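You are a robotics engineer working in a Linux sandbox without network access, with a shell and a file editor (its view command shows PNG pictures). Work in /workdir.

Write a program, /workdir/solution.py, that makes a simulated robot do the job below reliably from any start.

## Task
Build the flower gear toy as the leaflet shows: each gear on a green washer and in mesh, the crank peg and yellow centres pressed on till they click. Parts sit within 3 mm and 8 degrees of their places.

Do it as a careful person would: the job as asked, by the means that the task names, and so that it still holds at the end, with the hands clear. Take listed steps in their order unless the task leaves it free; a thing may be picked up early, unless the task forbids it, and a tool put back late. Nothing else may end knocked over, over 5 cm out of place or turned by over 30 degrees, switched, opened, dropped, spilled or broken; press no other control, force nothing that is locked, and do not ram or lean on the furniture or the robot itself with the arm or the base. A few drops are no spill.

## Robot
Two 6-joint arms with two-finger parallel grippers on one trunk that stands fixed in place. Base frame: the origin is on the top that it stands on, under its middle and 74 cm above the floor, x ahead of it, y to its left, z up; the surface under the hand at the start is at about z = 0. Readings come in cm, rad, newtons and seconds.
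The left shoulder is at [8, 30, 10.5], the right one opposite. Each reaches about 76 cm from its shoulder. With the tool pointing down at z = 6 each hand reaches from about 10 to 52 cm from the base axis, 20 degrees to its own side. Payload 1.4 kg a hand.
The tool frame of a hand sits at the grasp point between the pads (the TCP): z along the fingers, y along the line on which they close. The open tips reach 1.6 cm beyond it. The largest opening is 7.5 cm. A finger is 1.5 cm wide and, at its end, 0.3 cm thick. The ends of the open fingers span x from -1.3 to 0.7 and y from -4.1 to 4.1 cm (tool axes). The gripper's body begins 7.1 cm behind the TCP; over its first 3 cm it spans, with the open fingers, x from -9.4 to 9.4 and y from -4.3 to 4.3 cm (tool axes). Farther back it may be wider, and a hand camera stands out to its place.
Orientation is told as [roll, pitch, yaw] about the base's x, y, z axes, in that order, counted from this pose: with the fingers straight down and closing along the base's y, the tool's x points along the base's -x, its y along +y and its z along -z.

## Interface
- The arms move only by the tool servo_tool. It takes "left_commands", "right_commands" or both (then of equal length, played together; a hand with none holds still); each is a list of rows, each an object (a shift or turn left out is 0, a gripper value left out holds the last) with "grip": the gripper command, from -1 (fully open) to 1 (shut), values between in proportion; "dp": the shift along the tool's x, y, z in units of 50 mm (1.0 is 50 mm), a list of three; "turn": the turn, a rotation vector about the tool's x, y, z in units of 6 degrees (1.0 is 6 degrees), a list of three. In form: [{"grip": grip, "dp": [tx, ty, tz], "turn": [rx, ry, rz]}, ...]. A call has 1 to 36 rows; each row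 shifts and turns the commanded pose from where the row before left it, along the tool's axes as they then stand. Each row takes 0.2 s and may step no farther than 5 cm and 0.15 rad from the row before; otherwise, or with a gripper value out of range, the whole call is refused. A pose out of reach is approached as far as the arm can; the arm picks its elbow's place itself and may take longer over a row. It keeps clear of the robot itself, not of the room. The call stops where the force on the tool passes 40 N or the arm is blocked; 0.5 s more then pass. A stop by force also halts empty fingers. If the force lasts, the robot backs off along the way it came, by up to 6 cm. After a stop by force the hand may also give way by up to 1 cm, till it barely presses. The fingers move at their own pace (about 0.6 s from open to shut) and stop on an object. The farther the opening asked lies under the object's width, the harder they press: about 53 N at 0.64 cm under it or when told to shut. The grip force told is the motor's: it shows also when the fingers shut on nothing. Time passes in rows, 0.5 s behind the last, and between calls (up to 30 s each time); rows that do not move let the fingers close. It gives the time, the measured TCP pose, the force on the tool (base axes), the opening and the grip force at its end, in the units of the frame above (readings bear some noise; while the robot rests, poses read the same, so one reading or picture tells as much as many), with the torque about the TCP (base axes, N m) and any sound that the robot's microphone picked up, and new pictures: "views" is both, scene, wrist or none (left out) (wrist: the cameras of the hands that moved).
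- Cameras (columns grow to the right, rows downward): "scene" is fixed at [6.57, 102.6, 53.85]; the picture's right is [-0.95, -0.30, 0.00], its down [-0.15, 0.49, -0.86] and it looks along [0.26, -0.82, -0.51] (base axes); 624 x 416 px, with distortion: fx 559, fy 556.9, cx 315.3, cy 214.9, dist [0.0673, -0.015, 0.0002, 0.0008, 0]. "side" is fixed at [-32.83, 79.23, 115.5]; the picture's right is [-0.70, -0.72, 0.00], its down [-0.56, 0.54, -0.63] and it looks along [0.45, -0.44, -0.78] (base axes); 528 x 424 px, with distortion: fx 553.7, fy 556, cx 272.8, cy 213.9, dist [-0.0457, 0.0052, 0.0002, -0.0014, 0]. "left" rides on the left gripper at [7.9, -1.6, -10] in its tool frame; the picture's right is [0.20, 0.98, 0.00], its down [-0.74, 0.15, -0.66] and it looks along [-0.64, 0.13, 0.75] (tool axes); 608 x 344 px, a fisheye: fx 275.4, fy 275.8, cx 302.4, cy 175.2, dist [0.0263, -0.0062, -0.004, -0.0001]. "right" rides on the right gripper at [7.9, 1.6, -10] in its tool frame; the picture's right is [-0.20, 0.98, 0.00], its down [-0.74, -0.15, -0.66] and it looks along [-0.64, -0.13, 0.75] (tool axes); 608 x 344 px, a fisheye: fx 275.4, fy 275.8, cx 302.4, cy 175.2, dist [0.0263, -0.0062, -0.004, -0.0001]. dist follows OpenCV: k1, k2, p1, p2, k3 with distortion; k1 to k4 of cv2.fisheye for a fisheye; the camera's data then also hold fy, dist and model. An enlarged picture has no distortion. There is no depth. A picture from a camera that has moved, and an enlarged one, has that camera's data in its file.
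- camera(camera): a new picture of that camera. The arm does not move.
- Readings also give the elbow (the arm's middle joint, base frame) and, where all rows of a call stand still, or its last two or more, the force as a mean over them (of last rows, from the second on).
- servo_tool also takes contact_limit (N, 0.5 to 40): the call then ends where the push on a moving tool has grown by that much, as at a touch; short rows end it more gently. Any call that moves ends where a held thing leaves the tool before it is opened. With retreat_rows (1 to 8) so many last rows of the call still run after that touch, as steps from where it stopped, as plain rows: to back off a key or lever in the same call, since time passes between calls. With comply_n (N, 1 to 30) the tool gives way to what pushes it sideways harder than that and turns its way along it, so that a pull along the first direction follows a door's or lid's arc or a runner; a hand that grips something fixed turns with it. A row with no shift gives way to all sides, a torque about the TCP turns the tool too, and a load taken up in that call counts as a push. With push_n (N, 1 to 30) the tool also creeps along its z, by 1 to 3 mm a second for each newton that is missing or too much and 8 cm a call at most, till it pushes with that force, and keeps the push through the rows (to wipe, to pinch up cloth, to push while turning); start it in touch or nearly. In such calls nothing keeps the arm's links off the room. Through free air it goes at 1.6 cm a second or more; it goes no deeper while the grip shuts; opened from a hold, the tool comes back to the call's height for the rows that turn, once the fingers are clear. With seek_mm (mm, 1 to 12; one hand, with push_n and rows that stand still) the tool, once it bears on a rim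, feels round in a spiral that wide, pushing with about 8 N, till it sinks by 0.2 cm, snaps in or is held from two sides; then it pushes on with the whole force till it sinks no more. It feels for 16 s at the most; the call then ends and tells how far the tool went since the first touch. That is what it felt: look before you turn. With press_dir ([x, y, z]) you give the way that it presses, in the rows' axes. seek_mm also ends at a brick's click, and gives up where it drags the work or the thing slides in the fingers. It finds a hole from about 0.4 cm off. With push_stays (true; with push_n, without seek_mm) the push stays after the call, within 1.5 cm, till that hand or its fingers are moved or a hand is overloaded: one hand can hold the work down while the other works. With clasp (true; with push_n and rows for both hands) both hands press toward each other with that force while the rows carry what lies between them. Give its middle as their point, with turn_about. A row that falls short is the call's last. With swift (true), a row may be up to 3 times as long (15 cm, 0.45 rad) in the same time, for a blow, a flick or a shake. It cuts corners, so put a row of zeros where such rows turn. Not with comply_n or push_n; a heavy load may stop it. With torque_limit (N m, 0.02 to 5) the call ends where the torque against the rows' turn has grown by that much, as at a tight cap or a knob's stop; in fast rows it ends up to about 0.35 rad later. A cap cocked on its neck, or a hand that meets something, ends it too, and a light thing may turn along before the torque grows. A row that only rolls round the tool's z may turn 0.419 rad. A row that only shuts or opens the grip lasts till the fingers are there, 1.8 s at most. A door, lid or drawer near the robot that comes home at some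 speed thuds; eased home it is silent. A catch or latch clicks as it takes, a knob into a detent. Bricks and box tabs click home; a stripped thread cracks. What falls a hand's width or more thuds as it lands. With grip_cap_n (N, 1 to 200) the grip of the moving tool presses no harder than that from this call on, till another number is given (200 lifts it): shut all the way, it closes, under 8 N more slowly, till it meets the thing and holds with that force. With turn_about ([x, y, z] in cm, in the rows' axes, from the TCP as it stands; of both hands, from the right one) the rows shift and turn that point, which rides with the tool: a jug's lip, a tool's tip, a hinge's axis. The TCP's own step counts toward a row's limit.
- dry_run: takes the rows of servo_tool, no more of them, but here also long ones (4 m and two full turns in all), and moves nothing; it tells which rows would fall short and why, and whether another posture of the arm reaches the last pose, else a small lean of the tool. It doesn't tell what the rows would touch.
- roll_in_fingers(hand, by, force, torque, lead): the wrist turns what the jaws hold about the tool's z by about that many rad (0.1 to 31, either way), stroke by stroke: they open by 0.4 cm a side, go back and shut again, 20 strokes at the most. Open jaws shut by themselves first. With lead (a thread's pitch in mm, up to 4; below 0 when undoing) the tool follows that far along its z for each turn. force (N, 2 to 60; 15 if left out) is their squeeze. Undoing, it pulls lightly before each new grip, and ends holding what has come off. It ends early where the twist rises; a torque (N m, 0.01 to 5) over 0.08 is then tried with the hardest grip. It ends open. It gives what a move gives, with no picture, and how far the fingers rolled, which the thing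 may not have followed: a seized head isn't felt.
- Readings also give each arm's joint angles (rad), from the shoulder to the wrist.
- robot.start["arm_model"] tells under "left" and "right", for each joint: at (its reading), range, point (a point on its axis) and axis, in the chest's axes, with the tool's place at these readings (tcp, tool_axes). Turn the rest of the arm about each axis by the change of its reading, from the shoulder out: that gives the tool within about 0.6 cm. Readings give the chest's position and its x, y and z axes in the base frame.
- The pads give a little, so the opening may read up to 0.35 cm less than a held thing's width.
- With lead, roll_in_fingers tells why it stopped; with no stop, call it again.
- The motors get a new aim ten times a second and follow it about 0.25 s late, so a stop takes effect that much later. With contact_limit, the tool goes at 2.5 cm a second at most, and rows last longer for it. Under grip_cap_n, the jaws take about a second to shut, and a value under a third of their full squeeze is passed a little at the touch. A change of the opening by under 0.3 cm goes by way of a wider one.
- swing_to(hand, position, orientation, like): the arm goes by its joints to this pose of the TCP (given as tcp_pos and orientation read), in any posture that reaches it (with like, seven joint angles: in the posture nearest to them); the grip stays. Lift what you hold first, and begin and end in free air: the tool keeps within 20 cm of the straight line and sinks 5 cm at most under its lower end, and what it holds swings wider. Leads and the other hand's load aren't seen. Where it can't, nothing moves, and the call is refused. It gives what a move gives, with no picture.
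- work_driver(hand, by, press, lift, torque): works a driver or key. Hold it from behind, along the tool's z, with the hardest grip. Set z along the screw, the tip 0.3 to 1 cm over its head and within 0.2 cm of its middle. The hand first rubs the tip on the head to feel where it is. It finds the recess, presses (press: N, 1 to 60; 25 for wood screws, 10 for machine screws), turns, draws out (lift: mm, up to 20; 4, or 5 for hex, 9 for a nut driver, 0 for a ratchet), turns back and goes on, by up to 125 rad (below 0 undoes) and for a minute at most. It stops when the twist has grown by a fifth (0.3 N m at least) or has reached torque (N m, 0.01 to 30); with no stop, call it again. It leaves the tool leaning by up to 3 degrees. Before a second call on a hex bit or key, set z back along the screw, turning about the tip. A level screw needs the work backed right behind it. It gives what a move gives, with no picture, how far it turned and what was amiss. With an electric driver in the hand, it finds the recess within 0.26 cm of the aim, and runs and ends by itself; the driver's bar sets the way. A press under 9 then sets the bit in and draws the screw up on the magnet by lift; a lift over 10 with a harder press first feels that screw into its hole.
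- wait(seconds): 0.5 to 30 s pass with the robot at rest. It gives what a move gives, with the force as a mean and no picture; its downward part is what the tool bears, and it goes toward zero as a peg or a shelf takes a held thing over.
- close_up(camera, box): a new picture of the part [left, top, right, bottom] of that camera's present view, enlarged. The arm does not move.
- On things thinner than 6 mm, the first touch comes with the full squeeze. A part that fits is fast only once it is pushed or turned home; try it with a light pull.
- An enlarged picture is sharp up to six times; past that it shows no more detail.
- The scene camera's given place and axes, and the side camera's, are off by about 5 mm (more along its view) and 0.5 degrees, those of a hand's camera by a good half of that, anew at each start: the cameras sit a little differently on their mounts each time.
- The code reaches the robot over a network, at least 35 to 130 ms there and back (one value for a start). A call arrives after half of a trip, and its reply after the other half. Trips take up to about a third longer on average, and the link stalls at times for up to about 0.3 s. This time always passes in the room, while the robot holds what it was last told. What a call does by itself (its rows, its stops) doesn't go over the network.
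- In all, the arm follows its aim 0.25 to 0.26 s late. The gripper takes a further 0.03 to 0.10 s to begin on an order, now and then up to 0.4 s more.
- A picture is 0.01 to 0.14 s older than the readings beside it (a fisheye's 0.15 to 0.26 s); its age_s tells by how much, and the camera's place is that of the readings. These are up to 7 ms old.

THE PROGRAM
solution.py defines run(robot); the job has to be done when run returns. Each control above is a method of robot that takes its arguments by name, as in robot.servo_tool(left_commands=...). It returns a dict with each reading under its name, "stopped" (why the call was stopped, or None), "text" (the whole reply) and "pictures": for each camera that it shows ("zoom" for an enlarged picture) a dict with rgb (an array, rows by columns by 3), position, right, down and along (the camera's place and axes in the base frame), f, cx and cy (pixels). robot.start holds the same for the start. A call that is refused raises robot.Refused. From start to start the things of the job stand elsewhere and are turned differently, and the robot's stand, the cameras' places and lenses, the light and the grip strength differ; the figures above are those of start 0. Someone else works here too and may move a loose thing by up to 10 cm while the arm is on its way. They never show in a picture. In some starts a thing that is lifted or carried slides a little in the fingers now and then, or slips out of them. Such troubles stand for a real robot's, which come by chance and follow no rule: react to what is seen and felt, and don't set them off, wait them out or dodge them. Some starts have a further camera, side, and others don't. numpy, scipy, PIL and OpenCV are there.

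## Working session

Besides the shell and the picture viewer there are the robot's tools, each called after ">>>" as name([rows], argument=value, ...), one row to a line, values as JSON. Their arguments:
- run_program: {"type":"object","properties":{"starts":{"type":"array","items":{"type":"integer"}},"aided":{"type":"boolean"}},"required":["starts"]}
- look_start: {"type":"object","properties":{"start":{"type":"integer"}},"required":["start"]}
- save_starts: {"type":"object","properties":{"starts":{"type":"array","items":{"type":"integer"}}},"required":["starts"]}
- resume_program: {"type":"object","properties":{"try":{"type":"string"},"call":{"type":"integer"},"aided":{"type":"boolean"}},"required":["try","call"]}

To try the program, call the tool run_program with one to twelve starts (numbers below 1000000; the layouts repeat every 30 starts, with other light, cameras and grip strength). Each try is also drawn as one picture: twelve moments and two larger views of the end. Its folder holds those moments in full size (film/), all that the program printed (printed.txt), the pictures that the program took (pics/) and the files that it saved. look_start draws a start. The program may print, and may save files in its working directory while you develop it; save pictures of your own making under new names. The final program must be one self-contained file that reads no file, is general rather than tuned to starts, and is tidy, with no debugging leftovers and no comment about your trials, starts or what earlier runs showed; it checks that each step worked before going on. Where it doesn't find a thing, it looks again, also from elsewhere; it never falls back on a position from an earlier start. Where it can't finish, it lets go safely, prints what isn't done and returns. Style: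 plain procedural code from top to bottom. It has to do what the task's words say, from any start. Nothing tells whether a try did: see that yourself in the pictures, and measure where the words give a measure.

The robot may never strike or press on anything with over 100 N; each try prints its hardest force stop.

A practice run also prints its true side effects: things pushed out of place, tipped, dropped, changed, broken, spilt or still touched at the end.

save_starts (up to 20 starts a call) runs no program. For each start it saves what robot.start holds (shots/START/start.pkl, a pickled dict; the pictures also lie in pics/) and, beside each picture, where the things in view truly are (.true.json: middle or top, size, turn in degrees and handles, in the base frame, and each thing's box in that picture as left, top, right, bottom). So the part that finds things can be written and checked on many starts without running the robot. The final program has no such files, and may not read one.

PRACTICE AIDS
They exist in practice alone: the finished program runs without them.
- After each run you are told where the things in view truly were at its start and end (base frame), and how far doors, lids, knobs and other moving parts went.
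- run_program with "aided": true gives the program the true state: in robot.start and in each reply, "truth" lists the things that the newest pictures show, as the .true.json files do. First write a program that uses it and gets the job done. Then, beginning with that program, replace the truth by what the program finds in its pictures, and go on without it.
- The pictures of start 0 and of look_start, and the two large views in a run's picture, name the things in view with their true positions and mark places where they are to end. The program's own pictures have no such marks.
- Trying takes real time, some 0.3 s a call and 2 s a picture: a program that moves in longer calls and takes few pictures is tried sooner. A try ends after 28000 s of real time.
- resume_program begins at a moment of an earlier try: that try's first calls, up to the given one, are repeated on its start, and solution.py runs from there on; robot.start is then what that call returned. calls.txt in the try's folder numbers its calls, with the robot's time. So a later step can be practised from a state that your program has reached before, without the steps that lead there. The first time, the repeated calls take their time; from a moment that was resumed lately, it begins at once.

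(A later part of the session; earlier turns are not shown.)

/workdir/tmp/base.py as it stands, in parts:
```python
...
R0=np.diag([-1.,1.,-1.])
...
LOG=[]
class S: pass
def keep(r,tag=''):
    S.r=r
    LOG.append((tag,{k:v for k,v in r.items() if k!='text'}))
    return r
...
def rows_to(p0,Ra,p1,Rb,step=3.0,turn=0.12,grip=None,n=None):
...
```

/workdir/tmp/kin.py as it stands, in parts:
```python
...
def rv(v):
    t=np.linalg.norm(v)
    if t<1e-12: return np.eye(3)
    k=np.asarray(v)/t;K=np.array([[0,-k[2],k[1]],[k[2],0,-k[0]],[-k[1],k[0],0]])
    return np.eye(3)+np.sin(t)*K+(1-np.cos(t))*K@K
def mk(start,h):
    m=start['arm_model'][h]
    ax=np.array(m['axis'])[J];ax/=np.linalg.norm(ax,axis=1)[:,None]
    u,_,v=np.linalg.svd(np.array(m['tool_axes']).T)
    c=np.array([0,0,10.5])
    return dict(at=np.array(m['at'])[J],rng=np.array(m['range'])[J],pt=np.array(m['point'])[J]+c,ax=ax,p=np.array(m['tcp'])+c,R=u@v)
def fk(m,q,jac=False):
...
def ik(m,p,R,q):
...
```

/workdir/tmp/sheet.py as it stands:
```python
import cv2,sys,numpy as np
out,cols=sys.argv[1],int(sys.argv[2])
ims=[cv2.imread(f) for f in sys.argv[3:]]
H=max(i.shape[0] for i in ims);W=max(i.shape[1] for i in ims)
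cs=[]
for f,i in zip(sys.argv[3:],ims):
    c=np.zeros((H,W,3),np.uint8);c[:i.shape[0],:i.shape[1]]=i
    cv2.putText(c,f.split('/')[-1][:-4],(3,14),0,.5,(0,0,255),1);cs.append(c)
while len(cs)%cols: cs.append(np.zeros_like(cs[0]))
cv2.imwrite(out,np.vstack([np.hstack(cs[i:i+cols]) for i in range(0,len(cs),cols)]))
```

```bash
cd /workdir; cat tmp/base.py tmp/kin.py > solution.py; cat >> solution.py <<'E'
def ori(R): return [float(a) for a in Rot.from_matrix(R@R0).as_euler('xyz')]
def cmd(robot,h,p,R,tag='',n=None,hold=0,**kw):
    p0,Ra=S.c[h]
    rows=rows_to(p0,Ra,np.array(p,float),R,n=n)+[{'dp':[0,0,0]}]*hold
    r=robot.servo_tool(**{h+'_commands':rows},**kw)
    S.c[h]=(np.array(p,float),R)
    r['cmd']=(h,np.array(p,float),R)
    keep(r,tag)
    if r['stopped']: print(tag,r['stopped'])
def run(robot):
    keep(robot.start)
    rng=np.random.default_rng(0)
    S.c={}
    B=np.array([t['centre'] for t in robot.start['truth'] if t['name']=='gear board'][0])
    for h,sg in (('left',1),('right',-1)):
        m=mk(robot.start,h)
        home=np.array([30,sg*30,14.])
        r=keep(robot.swing_to(hand=h,position=list(home),orientation=[0,0,0]),'swing');print(r['text'][:300])
        S.c[h]=(home,R0)
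        if h=='left':
            p=home.copy()
            for ax in range(3):
                for sgn in (1,-1,-1,1):
                    for i in range(6):
                        p=p+np.eye(3)[ax]*0.25*sgn
                        cmd(robot,h,p,R0,'small')
            for i in range(12):
                p=home+rng.uniform(-3,3,3)*[1,1,.5]
                cmd(robot,h,p,R0,'mid')
                cmd(robot,h,p,R0,'hold',hold=4)
        base=np.array([6,sg*30,0])
        k=0
        while k<16:
            p=np.r_[B[:2]+rng.uniform(-9,9,2),rng.uniform(10,15)]
            d=p-base;az=np.arctan2(d[1],d[0])
            yaw=az+rng.uniform(-1,1)*1.3
            R=Rot.from_euler('xyz',[rng.normal()*.05,rng.normal()*.05,yaw]).as_matrix()@R0
            q=ik(m,p,R,np.array(S.r[h+'_joint angles'])[J])
            if np.linalg.norm(fk(m,q)[0]-p)>.01 or (q<m['rng'][:,0]+.05).any() or (q>m['rng'][:,1]-.05).any(): continue
            k+=1
            cmd(robot,h,p,R,'view',hold=2,views='wrist')
        cmd(robot,h,home,R0,'home')
    pickle.dump(LOG,open('log.pkl','wb'))
E
```

```text
(no output)
```

>>> run_program(starts=[3,12], aided=true)

```text
start 3: the program ran to its end; ended at 185 s after 132 calls; force stops 0; side effects: none; picture: runs/005_start3/film.png
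truly, at the start (base frame, cm): gear board middle [31.8, 2.6, 2.9], turned -91.0 degrees; leaf washer middle [44.5, 9.1, 0.5], turned -148.0 degrees; petal gear middle [40.7, 29.5, 1.0], turned 36.0 degrees; leaf washer middle [20.9, -14.7, 0.5], turned 151.0 degrees; petal gear middle [10.2, 10.6, 1.0], turned -82.0 degrees; leaf washer middle [28.5, -17.9, 0.5], turned 93.0 degrees; petal gear middle [31.6, 41.5, 1.0], turned -18.0 degrees; leaf washer middle [18.2, -3.0, 0.5], turned -147.0 degrees; petal gear middle [41.1, 20.5, 1.0], turned 7.0 degrees; leaf washer middle [43.4, -14.9, 0.5], turned 113.0 degrees; petal gear middle [29.3, 25.6, 1.0], turned 174.0 degrees; flower centre middle [45.4, -1.2, 0.6], turned 158.0 degrees; flower centre middle [20.4, 7.1, 0.6], turned 70.0 degrees; flower centre middle [45.8, -29.0, 0.6], turned -84.0 degrees; flower centre middle [30.3, -28.1, 0.6], turned -68.0 degrees; flower centre middle [16.5, -25.2, 0.6], turned 168.0 degrees
truly, at the end (base frame, cm): gear board middle [31.8, 2.6, 2.9], turned -91.0 degrees; leaf washer middle [44.5, 9.1, 0.5], turned -148.0 degrees; petal gear middle [40.7, 29.5, 1.0], turned 36.0 degrees; leaf washer middle [20.9, -14.7, 0.5], turned 151.0 degrees; petal gear middle [10.2, 10.6, 1.0], turned -82.0 degrees; leaf washer middle [28.5, -17.9, 0.5], turned 93.0 degrees; petal gear middle [31.6, 41.5, 1.0], turned -18.0 degrees; leaf washer middle [18.2, -3.0, 0.5], turned -147.0 degrees; petal gear middle [41.1, 20.5, 1.0], turned 7.0 degrees; leaf washer middle [43.4, -14.9, 0.5], turned 113.0 degrees; petal gear middle [29.3, 25.6, 1.0], turned 174.0 degrees; flower centre middle [45.4, -1.2, 0.6], turned 158.0 degrees; flower centre middle [20.4, 7.1, 0.6], turned 70.0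 degrees; flower centre middle [45.8, -29.0, 0.6], turned -84.0 degrees; flower centre middle [30.3, -28.1, 0.6], turned -68.0 degrees; flower centre middle [16.5, -25.2, 0.6], turned 168.0 degrees
time_s: 1.1
left_tcp_pos: [30.12, 29.76, 14.06]
left_orientation: [-0.007, 0.009, 0.004]
left_wrist_force: [0.0, 0.5, 1.1]
left_torque: [0.0, -0.02, 0.02]
left_grip_width: 7.49
left_finger_force: 0.1
left_joint angles: [0.003, 0.058, 0.0, 1.707, 1.386, 1.564, 0.007]
left_elbow: [9.51, 29.83, 36.8]
r
time_s: 137.5
left_tcp_pos: [30.38, 29.87, 14.06]
left_orientation: [-0.009, -0.005, 0.0]
left_wrist_force: [2.4, -0.2, 1.1]
left_torque: [-0.06, -0.01, 0.04]
left_grip_width: 7.49
left_finger_force: 0.2
left_joint angles: [0.0, 0.056, 0.0, 1.707, 1.375, 1.562, -0.002]
left_elbow: [9.56, 29.77, 36.8

start 12: the program ran to its end; ended at 172 s after 132 calls; force stops 0; side effects: none; picture: runs/005_start12/film.png
truly, at the start (base frame, cm): gear board middle [33.3, -1.5, 2.9], turned -93.0 degrees; leaf washer middle [20.1, -12.5, 0.5], turned 134.0 degrees; petal gear middle [33.8, 36.7, 1.0], turned 36.0 degrees; leaf washer middle [32.8, -25.9, 0.5], turned 65.0 degrees; petal gear middle [38.5, 25.5, 1.0], turned -135.0 degrees; leaf washer middle [51.0, -29.6, 0.5], turned -94.0 degrees; petal gear middle [49.1, 33.9, 1.0], turned -74.0 degrees; leaf washer middle [42.0, -19.7, 0.5], turned 137.0 degrees; petal gear middle [30.6, 27.5, 1.0], turned 14.0 degrees; leaf washer middle [26.0, -19.5, 0.5], turned 160.0 degrees; petal gear middle [12.6, 7.3, 1.0], turned 105.0 degrees; flower centre middle [12.9, -18.1, 0.6], turned -162.0 degrees; flower centre middle [43.5, -4.6, 0.6], turned 109.0 degrees; flower centre middle [26.6, -39.6, 0.6],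 turned -141.0 degrees; flower centre middle [18.9, -32.0, 0.6], turned -125.0 degrees; flower centre middle [17.6, -18.0, 0.6], turned 49.0 degrees
truly, at the end (base frame, cm): gear board middle [33.3, -1.5, 2.9], turned -93.0 degrees; leaf washer middle [20.1, -12.5, 0.5], turned 134.0 degrees; petal gear middle [33.8, 36.7, 1.0], turned 36.0 degrees; leaf washer middle [32.8, -25.9, 0.5], turned 65.0 degrees; petal gear middle [38.5, 25.5, 1.0], turned -135.0 degrees; leaf washer middle [51.0, -29.6, 0.5], turned -94.0 degrees; petal gear middle [49.1, 33.9, 1.0], turned -74.0 degrees; leaf washer middle [42.0, -19.7, 0.5], turned 137.0 degrees; petal gear middle [30.6, 27.5, 1.0], turned 14.0 degrees; leaf washer middle [26.0, -19.5, 0.5], turned 160.0 degrees; petal gear middle [12.6, 7.3, 1.0], turned 105.0 degrees; flower centre middle [12.9, -18.1, 0.6], turned -162.0 degrees; flower centre middle [43.5, -4.6, 0.6], turned 109.0 degrees; flower centre middle [26.6, -39.6, 0.6], turned -141.0 degrees; flower centre middle [18.9, -32.0, 0.6], turned -125.0 degrees; flower centre middle [17.6, -18.0, 0.6], turned 49.0 degrees
time_s: 1.0
left_tcp_pos: [30.0, 29.73, 14.09]
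left_orientation: [-0.01, 0.009, 0.003]
left_wrist_force: [2.2, 0.2, 0.7]
left_torque: [-0.02, 0.0, 0.0]
left_grip_width: 7.52
left_finger_force: 0.0
left_joint angles: [0.003, 0.052, 0.0, 1.71, 1.388, 1.56, 0.007]
left_elbow: [9.44, 29.92, 36.81]
right
time_s: 134.9
left_tcp_pos: [30.17, 30.08, 13.53]
left_orientation: [0.011, 0.014, -0.021]
left_wrist_force: [1.4, -0.6, -0.9]
left_torque: [0.06, -0.02, 0.01]
left_grip_width: 7.52
left_finger_force: 0.0
left_joint angles: [0.007, 0.065, 0.0, 1.721, 1.37, 1.581, -0.014]
left_elbow: [9.72, 30.32, 36
```

```bash
cd /workdir; python3 -c "import matplotlib; print(matplotlib.__version__)"; cat > tmp/t2.py <<'E'
import pickle,sys;sys.path.insert(0,'tmp')
from kin import *
from base import rot
np.set_printoptions(precision=1,suppress=True,linewidth=200)
L=pickle.load(open(sys.argv[1]+'/log.pkl','rb'))
M={h:mk(L[0][1],h) for h in ('left','right')}
prev=None;k=0
for tag,r in L:
    if 'cmd' not in r: continue
    h,p,R=r['cmd'];m=M[h]
    q=np.array(r[h+'_joint angles'])[J]
    qc=ik(m,p,R,q)
    k+=1
    if prev is not None and (k<26 or 48<k<73 or 73<=k<85 or 97<k<106): print(tag[:4],'dq',np.round((q-prev)*1e3).astype(int),'cmd-q',np.round((qc-q)*1e3).astype(int),'pos mm',(np.array(r[h+'_tcp_pos'])-p)*10)
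    prev=q
E
python3 tmp/t2.py runs/005_start3
```

```text
smal dq [0 1 0 0 0 2] cmd-q [-2  6 -8 -9  7 -5] pos mm [-3.8 -2.1  0.3]
smal dq [ 0  7 -7  0  0  0] cmd-q [ -2   8 -11  -8   7  -5] pos mm [-4.4 -2.1 -0.3]
smal dq [  1  11 -14   0   0   0] cmd-q [-3  7 -7 -7  7 -5] pos mm [-3.4 -2.1  0.5]
smal dq [-1 10 -7  0  0 -2] cmd-q [ -2   6 -11  -6   7  -3] pos mm [-4.  -1.7 -0.4]
smal dq [  0   9 -12   0   0   0] cmd-q [-2  7 -9 -5  7 -3] pos mm [-3.3 -1.8  0.4]
smal dq [ 0 -2  0  0  0  0] cmd-q [-2 -1  1 -6  7 -3] pos mm [-0.7 -1.7  0.5]
smal dq [1 0 0 0 0 2] cmd-q [ -3 -10  12  -7   7  -5] pos mm [ 1.7 -2.1  0.5]
smal dq [-3 -3  9  0  0 -2] cmd-q [  0 -17  13  -8   7  -3] pos mm [ 2.1 -1.6 -0.8]
smal dq [ 0 -7  8  0  0  0] cmd-q [  0 -19  15  -9   7  -3] pos mm [ 2.3 -1.3 -0.6]
smal dq [  0 -14  16   0   0   0] cmd-q [  0 -15   9  -9   7  -3] pos mm [ 0.7 -1.4 -0.9]
smal dq [ 2 -9  7  0  0  0] cmd-q [ -2 -15  12 -10   7  -3] pos mm [ 1.1 -1.9 -0.3]
smal dq [  0 -14  14   2   0   0] cmd-q [ -2 -11   8 -12   7  -3] pos mm [-0.3 -1.8 -0.4]
smal dq [  0 -10  14  -2   0   0] cmd-q [ -2 -10   4 -10   7  -3] pos mm [-1.  -1.3 -0.8]
smal dq [ 0 -4  2  0  0  0] cmd-q [ -2 -16  12 -11   7  -3] pos mm [ 0.8 -1.7 -0.6]
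smal dq [  0 -10   8   0   0   0] cmd-q [ -2 -15  13 -11   7  -3] pos mm [ 1.  -1.6  0.2]
smal dq [  0 -11  13   0   0   0] cmd-q [ -2 -14  10 -11   7  -3] pos mm [ 0.4 -1.5 -0.3]
smal dq [  0 -12  10   0   0   0] cmd-q [ -2 -11   9 -11   7  -3] pos mm [ 0.2 -1.5  0.2]
smal dq [0 0 0 0 0 0] cmd-q [ -2  -2   0 -11   7  -3] pos mm [-2.2 -1.6  0.1]
smal dq [ 0  2 -2  0  0  0] cmd-q [ -2   6  -8 -11   7  -3] pos mm [-4.6 -1.7  0.1]
smal dq [ -2   8 -10   2   0   0] cmd-q [  0   7  -7 -13   7  -3] pos mm [-4.7 -1.7  0.3]
smal dq [ 2  9 -4 -2  0  0] cmd-q [ -2   8 -13 -10   7  -3] pos mm [-5.5 -1.6 -0.4]
smal dq [ 0 11 -8 -2  0  0] cmd-q [ -2   6 -15  -8   7  -3] pos mm [-5.4 -1.8 -0.7]
smal dq [  0   7 -13   0   0   0] cmd-q [ -2   9 -12  -8   7  -3] pos mm [-5.2 -1.7 -0.1]
smal dq [-4  0  0  0  0 -3] cmd-q [ -7   9 -12  -8   7  -9] pos mm [-4.9 -3.  -0.5]
smal dq [0 0 0 2 0 2] cmd-q [ -3   2 -12   0   7  -7] pos mm [-2.6 -2.  -2.1]
smal dq [ -3   0 -16   9   0  -4] cmd-q [ 0  3 -6  1  7 -3] pos mm [-1.  -1.2 -0.7]
smal dq [  0   0 -12   6   0   0] cmd-q [ 0  3 -5  5  7 -3] pos mm [-0.1 -1.2 -0.6]
smal dq [ 2  0 -7  7  0  0] cmd-q [-2  4 -9  8  7 -3] pos mm [-0.3 -1.6 -1.2]
smal dq [-2  0 -7  7  0  0] cmd-q [  0   5 -13  11   7  -3] pos mm [-0.5 -1.2 -1.9]
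smal dq [  0   1 -10   9   0   0] cmd-q [  0   5 -14  12   7  -3] pos mm [-0.3 -1.4 -2.1]
smal dq [ 0  0  0 -2  0  0] cmd-q [ 0  4 -3  4  7 -3] pos mm [ 0.2 -1.2  0.3]
smal dq [2 0 0 0 0 0] cmd-q [-2  3  8 -6  7 -3] pos mm [ 0.6 -1.7  2.6]
smal dq [ 0  0  7 -5  0  0] cmd-q [ -2   2  12 -11   7  -3] pos mm [-0.3 -1.5  3.4]
smal dq [ 0  0 13 -7  0  0] cmd-q [ -2   2  10 -14   7  -3] pos mm [-1.2 -1.7  2.7]
smal dq [  0   0   9 -12   0   0] cmd-q [ -2   1  11 -12   7  -3] pos mm [-0.6 -1.7  3. ]
smal dq [  1   0  14 -10   0   0] cmd-q [ -3   1   7 -12   7  -3] pos mm [-0.7 -1.9  2.1]
smal dq [-1  0  9 -9  0  0] cmd-q [ -2   0   9 -13   7  -3] pos mm [-0.6 -1.5  2.5]
smal dq [  0   0  10 -11   0   0] cmd-q [ -2   0   9 -11   7  -3] pos mm [-0.5 -1.8  2.3]
smal dq [  1   0  13 -10   0   0] cmd-q [ -3   0   6 -11   7  -3] pos mm [-1.2 -2.   1.7]
smal dq [  0   0  10 -11   0   0] cmd-q [ -3   0   6 -10   7  -3] pos mm [-1.  -1.8  1.7]
smal dq [ -1   0   9 -10   0   0] cmd-q [ -2   0   7 -10   7  -3] pos mm [-0.5 -1.7  1.8]
smal dq [ 0  0  9 -9  0  0] cmd-q [ -2   0   8 -11   7  -3] pos mm [-0.8 -1.6  2.3]
smal dq [0 0 0 4 0 0] cmd-q [-2  0 -2 -5  7 -3] pos mm [-1.2 -1.5 -0.1]
smal dq [0 0 0 0 0 0] cmd-q [ -2   0 -12   5   7  -3] pos mm [-1.6 -1.6 -2.4]
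smal dq [  0   0 -14   8   0   0] cmd-q [-2  0 -8  7  7 -3] pos mm [-0.4 -1.6 -2. ]
smal dq [ 0  0 -9  9  0  0] cmd-q [-2  0 -9  8  7 -3] pos mm [-0.2 -1.4 -2.2]
smal dq [ 0  0 -9 11  0  0] cmd-q [ -2   0 -10   6   7  -3] pos mm [-0.7 -1.4 -2.2]
smal dq [ -2   0 -10  10   0   0] cmd-q [  0   1 -11   6   7  -3] pos mm [-0.8 -1.2 -2.2]
mid dq [ 40  32   1 -38   2  39] cmd-q [ 7  0 10 -8  5  5] pos mm [0.4 0.9 2.5]
hold dq [ 0  0  0  0 -2  0] cmd-q [ 7  0 10 -8  7  5] pos mm [0.2 0.9 2.5]
mid dq [-105 -124   21   97    0 -105] cmd-q [ -8 -11  22  -3   7 -10] pos mm [ 4.4 -3.2  2.2]
hold dq [0 2 0 0 2 0] cmd-q [ -8 -13  22  -3   5 -10] pos mm [ 4.5 -3.1  2.1]
mid dq [ 14 108 -56 -31   0  14] cmd-q [  4   9  -9 -15   5   2] pos mm [-5.9 -0.4  0.7]
hold dq [ 0  0  0  0  0 -2] cmd-q [  4   9  -9 -15   5   4] pos mm [-5.9 -0.4  0.8]
mid dq [ -7  80 -24 -58   0  -5] cmd-q [ -3   3  -4 -13   5  -5] pos mm [-4.  -2.5  0.4]
hold dq [0 0 0 0 0 0] cmd-q [ -3   3  -4 -13   5  -5] pos mm [-3.9 -2.5  0.4]
mid dq [142   2 -75  65   0 140] cmd-q [  8 -11  -2   7   5   7] pos mm [ 2.   1.1 -3.5]
hold dq [ 0  0  0 -2 -2  0] cmd-q [  8 -11  -2   9   7   7] pos mm [ 2.3  1.  -3.5]
mid dq [-157 -150  171   -8    2 -157] cmd-q [ -9 -19  17 -14   5  -9] pos mm [ 1.6 -3.2  0.5]
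hold dq [-6  0  0  0  0 -2] cmd-q [ -3 -19  17 -14   5  -7] pos mm [ 1.5 -2.   0.4]
view dq [ -56  432 -560   41  -35 1255] cmd-q [ -1  15 -19   9  -4  10] pos mm [-0.9  1.4  1.7]
view dq [    2  -458   684  -126    42 -1561] cmd-q [  1 -12   2  -2   7  -7] pos mm [-1.2 -0.7 -2.9]
view dq [-171   75 -140  -35   50  740] cmd-q [ -5  13 -19  -4  10   7] pos mm [-6.4  0.9 -0.5]
view dq [ -91  145 -220  192 -101 1128] cmd-q [-3  6 -4  9 -9  4] pos mm [ 1.1 -0.2  0.6]
view dq [-201  124  -63 -140   35 -122] cmd-q [ -1  11  -9 -11   9  -2] pos mm [-5.5  0.2  2.3]
view dq [ 217 -464  426  -27   -5 -138] cmd-q [  7 -13  13  -2  -4  -2] pos mm [ 4.4 -0.4 -0.2]
view dq [ -74  448 -455   33   42 -611] cmd-q [ -5  15 -15  11   8  -6] pos mm [-2.3 -2.6  1.3]
view dq [  472  -317   385    29   -47 -1204] cmd-q [ 3 -9 -2 12 -4 -9] pos mm [ 2.  -1.4 -2.8]Traceback (most recent call last):
  File "<string>", line 1, in <module>
    import matplotlib; print(matplotlib.__version__)
    ^^^^^^^^^^^^^^^^^
ModuleNotFoundError: No module named 'matplotlib'
```

```bash
cd /workdir; cat tmp/base.py tmp/kin.py > solution.py; cat >> solution.py <<'E'
def run(robot):
    keep(robot.start)
    for box in ([270,185,374,255],[295,185,345,240],[390,200,450,260],[180,125,290,215],[250,330,310,385],[140,290,200,340],[360,185,400,210]):
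        z=robot.close_up(camera='scene',box=box);LOG.append(('zoom',z))
    pickle.dump(LOG,open('log.pkl','wb'))
E
```

```text
(no output)
```

>>> run_program(starts=[1])

```text
start 1: the program ran to its end; ended at 1 s after 7 calls; force stops 0; side effects: none; picture: runs/006_start1/film.png
truly, at the start (base frame, cm): gear board middle [30.2, 18.3, 2.9], turned -91.0 degrees; leaf washer middle [21.3, -0.4, 0.5], turned 80.0 degrees; petal gear middle [45.7, 53.2, 1.0], turned -21.0 degrees; leaf washer middle [33.2, -17.4, 0.5], turned 94.0 degrees; petal gear middle [31.2, 41.6, 1.0], turned 170.0 degrees; leaf washer middle [47.6, -17.2, 0.5], turned -169.0 degrees; petal gear middle [14.8, 44.1, 1.0], turned -100.0 degrees; leaf washer middle [22.4, -8.9, 0.5], turned -20.0 degrees; petal gear middle [15.5, 35.1, 1.0], turned -160.0 degrees; leaf washer middle [30.8, -26.5, 0.5], turned -167.0 degrees; petal gear middle [30.1, 60.9, 1.0], turned 117.0 degrees; flower centre middle [15.4, 25.4, 0.6], turned 101.0 degrees; flower centre middle [33.8, -0.2, 0.6], turned 42.0 degrees; flower centre middle [29.3, 2.0, 0.6], turned 176.0 degrees; flower centre middle [41.0, 12.2, 0.6], turned -112.0 degrees; flower centre middle [36.1, -7.2, 0.6], turned 9.0 degrees
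truly, at the end (base frame, cm): gear board middle [30.2, 18.3, 2.9], turned -91.0 degrees; leaf washer middle [21.3, -0.4, 0.5], turned 80.0 degrees; petal gear middle [45.7, 53.2, 1.0], turned -21.0 degrees; leaf washer middle [33.2, -17.4, 0.5], turned 94.0 degrees; petal gear middle [31.2, 41.6, 1.0], turned 170.0 degrees; leaf washer middle [47.6, -17.2, 0.5], turned -169.0 degrees; petal gear middle [14.8, 44.1, 1.0], turned -100.0 degrees; leaf washer middle [22.4, -8.9, 0.5], turned -20.0 degrees; petal gear middle [15.5, 35.1, 1.0], turned -160.0 degrees; leaf washer middle [30.8, -26.5, 0.5], turned -167.0 degrees; petal gear middle [30.1, 60.9, 1.0], turned 117.0 degrees; flower centre middle [15.4, 25.4, 0.6], turned 101.0 degrees; flower centre middle [33.8, -0.2, 0.6], turned 42.0 degrees; flower centre middle [29.3, 2.0, 0.6], turned 176.0 degrees; flower centre middle [41.0, 12.2, 0.6], turned -112.0 degrees; flower centre middle [36.1, -7.2, 0.6], turned 9.0 degrees
```

```bash
cd /workdir; python3 tmp/sheet.py tmp/a.png 3 runs/006_start1/pics/00[1-6]*zoom*.png
```

```text
(no output)
```

View /workdir/tmp/a.png

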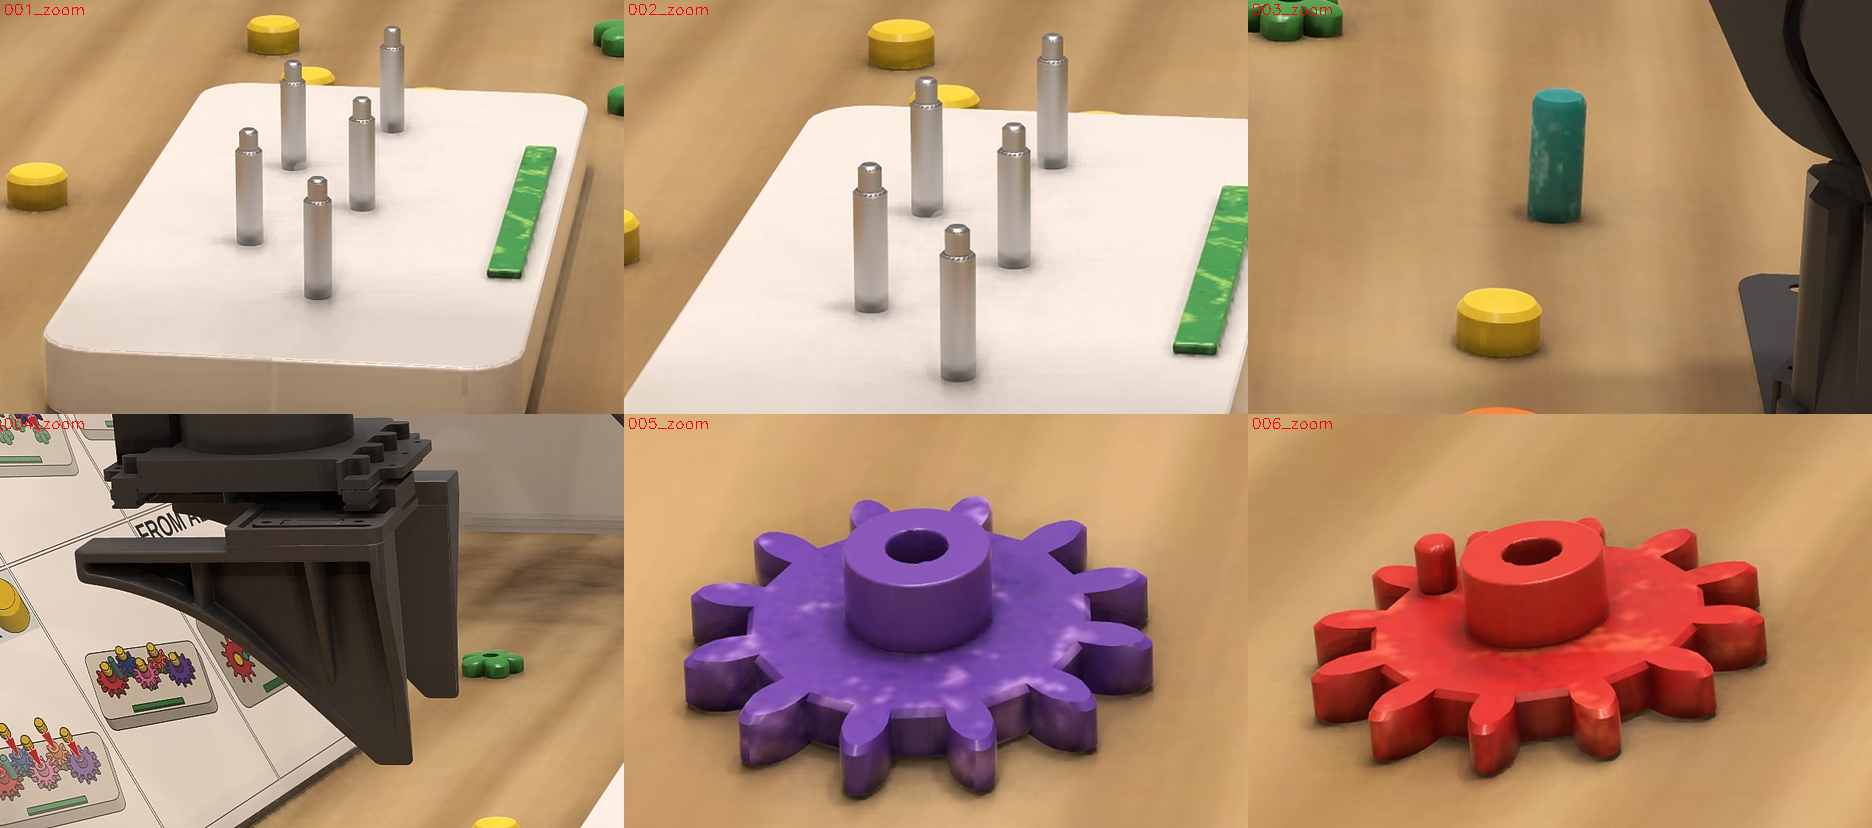

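```bash
cd /workdir; python3 tmp/sheet.py tmp/a.png 3 $(ls runs/005_start3/pics/*left.png | sed -n 2,6p) $(ls runs/005_start12/pics/*right.png | sed -n 2,5p)
```

```text
(no output)
```

View /workdir/tmp/a.png

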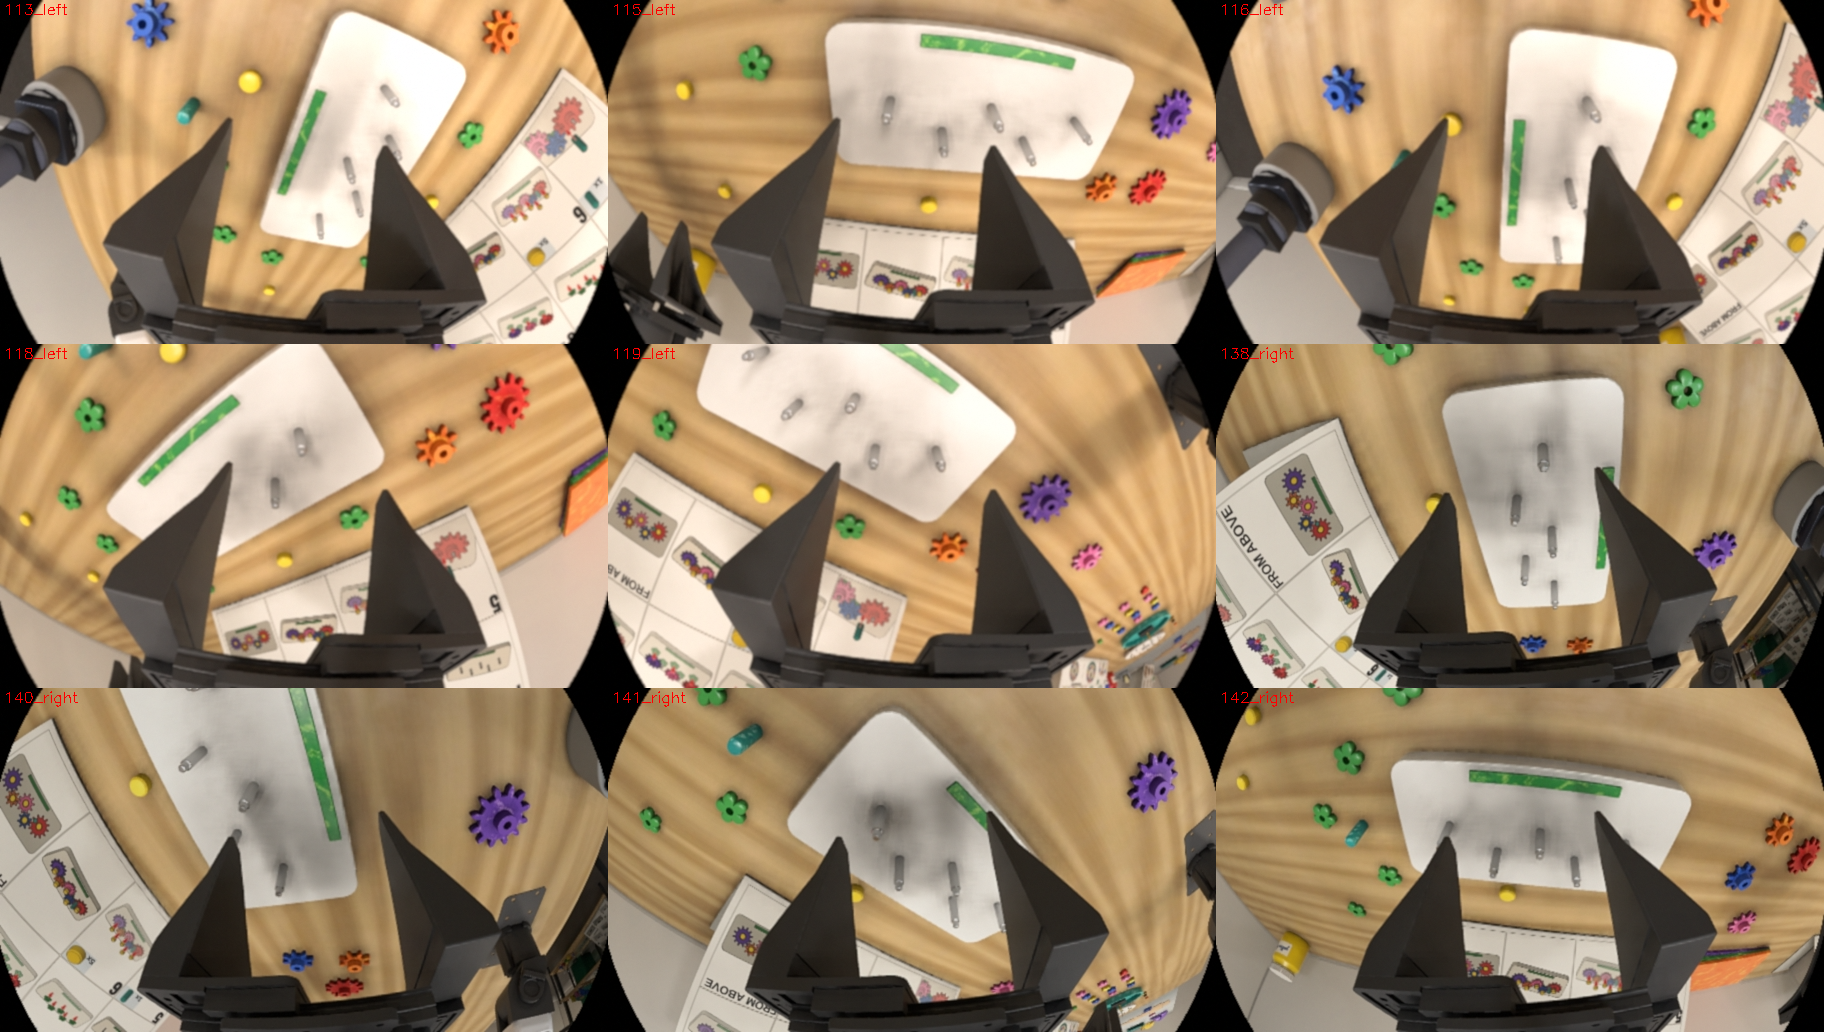

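```bash
mkdir -p /workdir/src; cd /workdir; cat > tmp/vis0.py <<'E'
import numpy as np, cv2
from kin import rv
def pixels(pic,P):
    P=np.atleast_2d(P);x,y,z=P.T
    if pic.get('model')=='fisheye':
        r=np.maximum(np.hypot(x,y),1e-9);t=np.arctan2(r,z);k=pic['dist'];t2=np.minimum(t*t,1.7)
        s=t*(1+t2*(k[0]+t2*(k[1]+t2*(k[2]+t2*k[3]))))/r
        a,b=x*s,y*s
    else:
        z=np.maximum(z,1e-3);a,b=x/z,y/z
        if 'dist' in pic:
            k=pic['dist'];r2=np.minimum(a*a+b*b,1.);s=1+r2*(k[0]+r2*(k[1]+r2*k[4]))
            a,b=a*s+2*k[2]*a*b+k[3]*(r2+2*a*a),b*s+k[2]*(r2+2*b*b)+2*k[3]*a*b
    return np.c_[pic['f']*a+pic['cx'],pic.get('fy',pic['f'])*b+pic['cy']]
def T(R,p):
    M=np.eye(4);M[:3,:3]=R;M[:3,3]=p;return M
def inv(M): return T(M[:3,:3].T,-M[:3,:3].T@M[:3,3])
def app(M,P): return P@M[:3,:3].T+M[:3,3]
def campose(pic):
    u,_,v=np.linalg.svd(np.c_[pic['right'],pic['down'],pic['along']]);return T(u@v,pic['position'])
def Rz(a): return rv(np.array([0,0,a]))
def ring(rx,ry,z,cx=0,cy=0,turn=0,n=32):
    a=np.arange(n)*2*np.pi/n
    return np.c_[rx*np.cos(a)+cx,ry*np.sin(a)+cy,np.full(n,z)]@Rz(turn).T
def rrect(a,b,r,z,cx=0,cy=0):
    t=np.linspace(0,np.pi/2,9)
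    return np.vstack([np.c_[sx*(a-r)+r*np.cos(t+k*np.pi/2)+cx,sy*(b-r)+r*np.sin(t+k*np.pi/2)+cy,np.full(9,z)] for k,(sx,sy) in enumerate(((1,1),(-1,1),(-1,-1),(1,-1)))])
def board(g):
    S=[('white',0,np.vstack([rrect(g['a'],g['b'],g['r'],0),rrect(g['a'],g['b'],g['r'],g['h'])])),
       ('green',1,np.vstack([rrect(g['sa'],g['sb'],.02,z,g['sx'],g['sy']) for z in (g['h'],g['h']+g['st'])]))]
    for i in range(5):
        x,y=g['x%d'%i],g['y%d'%i]
        S.append(('steel',1,np.vstack([ring(g['pr'],g['pr'],z,x,y,n=24) for z in (g['h'],g['ph'])])))
        S.append(('steel',1,np.vstack([ring(r,r,z,x,y,n=24) for r,z in ((g['tr'],g['ph']),(g['tr'],g['th']-.1),(g['tr']-.1,g['th']))])))
    return S
def gear(g):
    n=g['n'];c=g['ch'];h=g['h']
    S=[(g['col'],0,np.vstack([ring(r,r,z,n=48) for r,z in ((g['rd'],0),(g['rd'],h-c),(g['rd']-c,h))])),
       (g['col'],0,np.vstack([ring(g['rh'],g['rh'],z,n=48) for z in (h,g['H'])]))]
    for i in range(n):
        S.append((g['col'],0,np.vstack([ring(g['ta']-k,g['tb']-k,z,g['tc'],0,i*2*np.pi/n,20) for k,z in ((g['cb'],0),(0,g['cb']),(0,h-c),(c,h))])))
    return S
def washer(g):
    S=[('green',0,np.vstack([ring(g['rd'],g['rd'],z) for z in (0,g['h'])]))]
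    for i in range(5):
        S.append(('green',0,np.vstack([ring(g['ta']-k,g['tb']-k,z,g['tc'],0,i*2*np.pi/5,24) for k,z in ((g['cb'],0),(0,g['cb']),(0,g['h']-g['ch']),(g['ch'],g['h']))])))
    return S
def cyl(g):
    return [(g['col'],0,np.vstack([ring(g['r']-k,g['r']-k,z,n=64) for k,z in ((g['cb'],0),(0,g['cb']),(0,g['h']-g['cz']),(g['ch'],g['h']))]))]
def outline(shape,eye,step):
    hulls=[];out=[]
    for k,(c,l,V) in enumerate(shape):
        Q=eye[:2]+(V[:,:2]-eye[:2])*(eye[2]/(eye[2]-V[:,2]))[:,None]
        i=cv2.convexHull(Q.astype(np.float32),returnPoints=False)[:,0];j=np.roll(i,-1)
        d=Q[j]-Q[i];L=np.linalg.norm(d,axis=1);cs=np.r_[0,np.cumsum(L)]
        s=np.arange(step/2,cs[-1],step);e=np.searchsorted(cs,s)-1;t=(s-cs[e])/L[e]
        nrm=np.c_[d[:,1],-d[:,0]]/np.maximum(L,1e-9)[:,None]
        hulls.append((nrm,(nrm*Q[i]).sum(1)))
        out.append(np.c_[np.full(len(s),k),i[e],j[e],t,Q[i[e]]+d[e]*t[:,None],nrm[e]])
    o=np.vstack(out);k=o[:,0].astype(int);lev=np.array([s[1] for s in shape])[k];keep=np.ones(len(o),bool)
    for m,(n,b) in enumerate(hulls):
        keep&=~(((o[:,4:6]@n.T-b).max(1)<.03)&(k!=m)&(shape[m][1]>=lev))
    return o[keep]
def pts(shape,o):
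    off=np.r_[0,np.cumsum([len(s[2]) for s in shape])];V=np.vstack([s[2] for s in shape]);k=o[:,0].astype(int)
    A,B=V[off[k]+o[:,1].astype(int)],V[off[k]+o[:,2].astype(int)]
    return A+(B-A)*o[:,3:4],B-A
HUE={'red':(2,9,.55),'orange':(19,8,.68),'yellow':(48,9,.6),'green':(115,40,.25),'teal':(175,22,.3),'blue':(220,20,.35),'purple':(268,24,.25),'pink':(335,17,.25)}
def islike(col,rgb):
    hsv=cv2.cvtColor(rgb.astype(np.float32).reshape(1,-1,3)/255,cv2.COLOR_RGB2HSV).reshape(rgb.shape)
    h,s,v=hsv[...,0],hsv[...,1],hsv[...,2]
    if col=='white': return (s<.27)&(v>.4)
    if col=='steel': return (s<.27)&(v>.3)
    if col=='dark': return (s<.35)&(v<.38)|(v<.1)
    c,w,m=HUE[col];return (np.abs((h-c+180)%360-180)<w)&(s>m)&(v>.1)
def edges(pic,shape,M,o,reach):
    P,D=pts(shape,o);u=pixels(pic,app(M,P));t=pixels(pic,app(M,P+D*1e-3))-u
    t/=np.maximum(np.linalg.norm(t,axis=1),1e-12)[:,None];n=np.c_[-t[:,1],t[:,0]]
    s=np.arange(-reach-4,reach+4.01,.5);X=u[:,None]+n[:,None]*s[None,:,None]
    img=pic['rgb'].astype(np.float32)
    pr=sum(cv2.remap(img,(X+w*t[:,None]).astype(np.float32),None,cv2.INTER_CUBIC) for w in (-1,0,1))/3
    G=pr[:,2:]-pr[:,:-2];g=np.linalg.norm(G,axis=2);g=np.pad(g,((0,0),(1,1)))
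    cols=np.array([sh[0] for sh in shape])[o[:,0].astype(int)];ok=np.zeros(g.shape,bool)
    pr=np.clip(pr,0,255);dark=islike('dark',pr)
    for c in set(cols):
        r=cols==c;m=islike(c,pr[r])
        if c=='steel': ok[r]=np.roll(m,4,1)&np.roll(islike('white',pr[r]),-5,1)
        else: ok[r]=np.roll(m,5,1)&~np.roll(m,-5,1)
    ok&=~np.roll(dark,-5,1)&~np.roll(dark,-7,1)&(g>=np.roll(g,1,1))&(g>np.roll(g,-1,1))&(np.abs(s)<=reach)
    sc=np.where(ok,g*np.exp(-.5*(s/reach)**2),0);i=np.clip(sc.argmax(1),1,len(s)-2);r=np.arange(len(u))
    a,b,c=g[r,i-1],g[r,i],g[r,i+1];d=s[i]+.25*(a-c)/np.minimum(a-2*b+c,-1e-6)
    H,W=img.shape[:2];good=(sc[r,i]>4)&(u[:,0]>4)&(u[:,0]<W-5)&(u[:,1]>4)&(u[:,1]<H-5)
    return good,u+n*d[:,None],n
def twist(x): return T(rv(x[3:]),x[:3])
def fit(pics,shape,M,reaches,step,prior=None):
    for reach in reaches:
        o=outline(shape,inv(M)[:3,3],step);obs=[]
        for pic in pics:
            good,e,n=edges(pic,shape,M,o,reach);obs.append((pic,o[good],e[good],n[good]))
        for it in range(4):
            res=lambda M:np.concatenate([((pixels(p,app(M,pts(shape,oo)[0]))-e)*n).sum(1) for p,oo,e,n in obs])
            r=res(M);Jm=np.array([(res(M@twist(1e-4*v))-r)/1e-4 for v in np.eye(6)]).T
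            sg=max(1.5*np.median(np.abs(r)),.15);w=1/(1+(r/sg/2)**2)**2/sg**2
            H=Jm.T@(Jm*w[:,None])+np.diag(prior if prior is not None else [.1,.1,.1,30,30,30])
            M=M@twist(-np.linalg.solve(H,Jm.T@(w*r)))
    return M,obs,res(M),H
def draw(pic,shape,M,obs=None,z=2):
    im=cv2.resize(pic['rgb'][:,:,::-1],None,fx=z,fy=z,interpolation=cv2.INTER_CUBIC)
    o=outline(shape,inv(M)[:3,3],40/pic['f']/z*1.5)
    for u in pixels(pic,app(M,pts(shape,o)[0])): cv2.circle(im,tuple(np.round((u+.5)*z-.5).astype(int)),0,(255,0,0),1)
    if obs is not None:
        for u in obs[2]: cv2.circle(im,tuple(np.round((u+.5)*z-.5).astype(int)),1,(0,255,255),-1)
    return im
GB=dict(a=13.,b=6.6,r=1.5,h=2.2,sa=6.,sb=.5,sx=0.,sy=-5.4,st=.15,x0=-8.,y0=-.3,x1=-3.7,y1=2.2,x2=-.2,y2=-.5,x3=3.6,y3=2.1,x4=8.,y4=-.3,pr=.4,ph=5.1,tr=.27,th=5.8)
E
cat > tmp/t3.py <<'E'
import pickle,sys;sys.path.insert(0,'tmp')
from vis0 import *
np.set_printoptions(precision=2,suppress=True,linewidth=200)
L=pickle.load(open('runs/005_start12/log.pkl','rb'))
b=[t for t in L[0][1]['truth'] if t['name']=='gear board'][0]
B=T(Rz(np.radians(b['yaw'])),[*b['centre'][:2],0]);sh=board(GB);ims=[]
for tag,r in L:
    if tag!='view':continue
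    pic=list(r['pictures'].values())[0]
    M0=inv(campose(pic))@B
    M,obs,res,H=fit([pic],sh[:2],M0,[30,20,10,5,3],.25)
    print(len(res),np.median(abs(res)),(inv(M)[:3,3]-inv(M0)[:3,3]))
    ims.append(draw(pic,sh,M,obs[0],z=1.5))
cv2.imwrite('tmp/a.png',np.vstack([np.hstack(ims[i:i+2]) for i in (0,20)]))
E
python3 tmp/t3.py
```

```text
382 0.17425543242918584 [-1.    1.19 -0.1 ]
381 0.3668923439445543 [-1.03  1.64  0.31]
358 0.12283440428647446 [-0.57  2.62  1.44]
89 0.049708661788974595 [-2.01  0.48 -1.38]
370 0.14200303899111835 [-0.55  1.9   0.56]
264 0.07219779329914361 [-0.81  1.21 -0.5 ]
251 0.0895625698615597 [2.3  3.75 0.54]
316 0.14041347773732046 [-0.39  1.28 -0.34]
356 0.13966894735056573 [-0.25  1.62  0.71]
348 0.07848993562046833 [-0.66  1.33  0.74]
324 0.1612112110049747 [-0.3   1.45 -0.69]
405 0.2410696295969765 [-0.63  1.32  0.55]
151 0.04325532107942562 [-3.8  -1.63 -1.75]
360 0.1475019250241008 [-0.6   1.89  0.53]
356 0.18849890789367668 [-0.31  1.88  0.64]
386 0.11030847086164274 [-0.89  1.14 -0.17]
333 0.17057842932897394 [ 0.51 -0.21  0.34]
312 0.18496194389490483 [0.24 0.05 0.17]
300 0.12144514070283838 [-0.16  0.3   0.65]
395 0.16592071201571523 [-0.47 -0.05 -0.49]
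313 0.1388013857305533 [0.33 0.07 0.23]
318 0.1293849303056786 [-0.13 -0.15 -0.07]
328 0.20266130205382799 [-0.17 -0.05 -0.31]
395 0.12932354934327464 [-0.22 -0.01 -0.65]
376 0.1340496402016027 [-0.5  -0.1  -0.28]
298 0.1438465915348995 [0.25 0.08 0.02]
322 0.12377453261141647 [0.05 0.02 0.05]
418 0.10201303256887626 [-0.37 -0.07 -0.52]
322 0.2010875848462254 [-0.23  0.02 -0.44]
355 0.1398819394092986 [-0.57  0.48  0.63]
357 0.11376366165698235 [-0.43  0.43  0.92]
326 0.11059075584276622 [-0.14 -0.19 -0.13]
```

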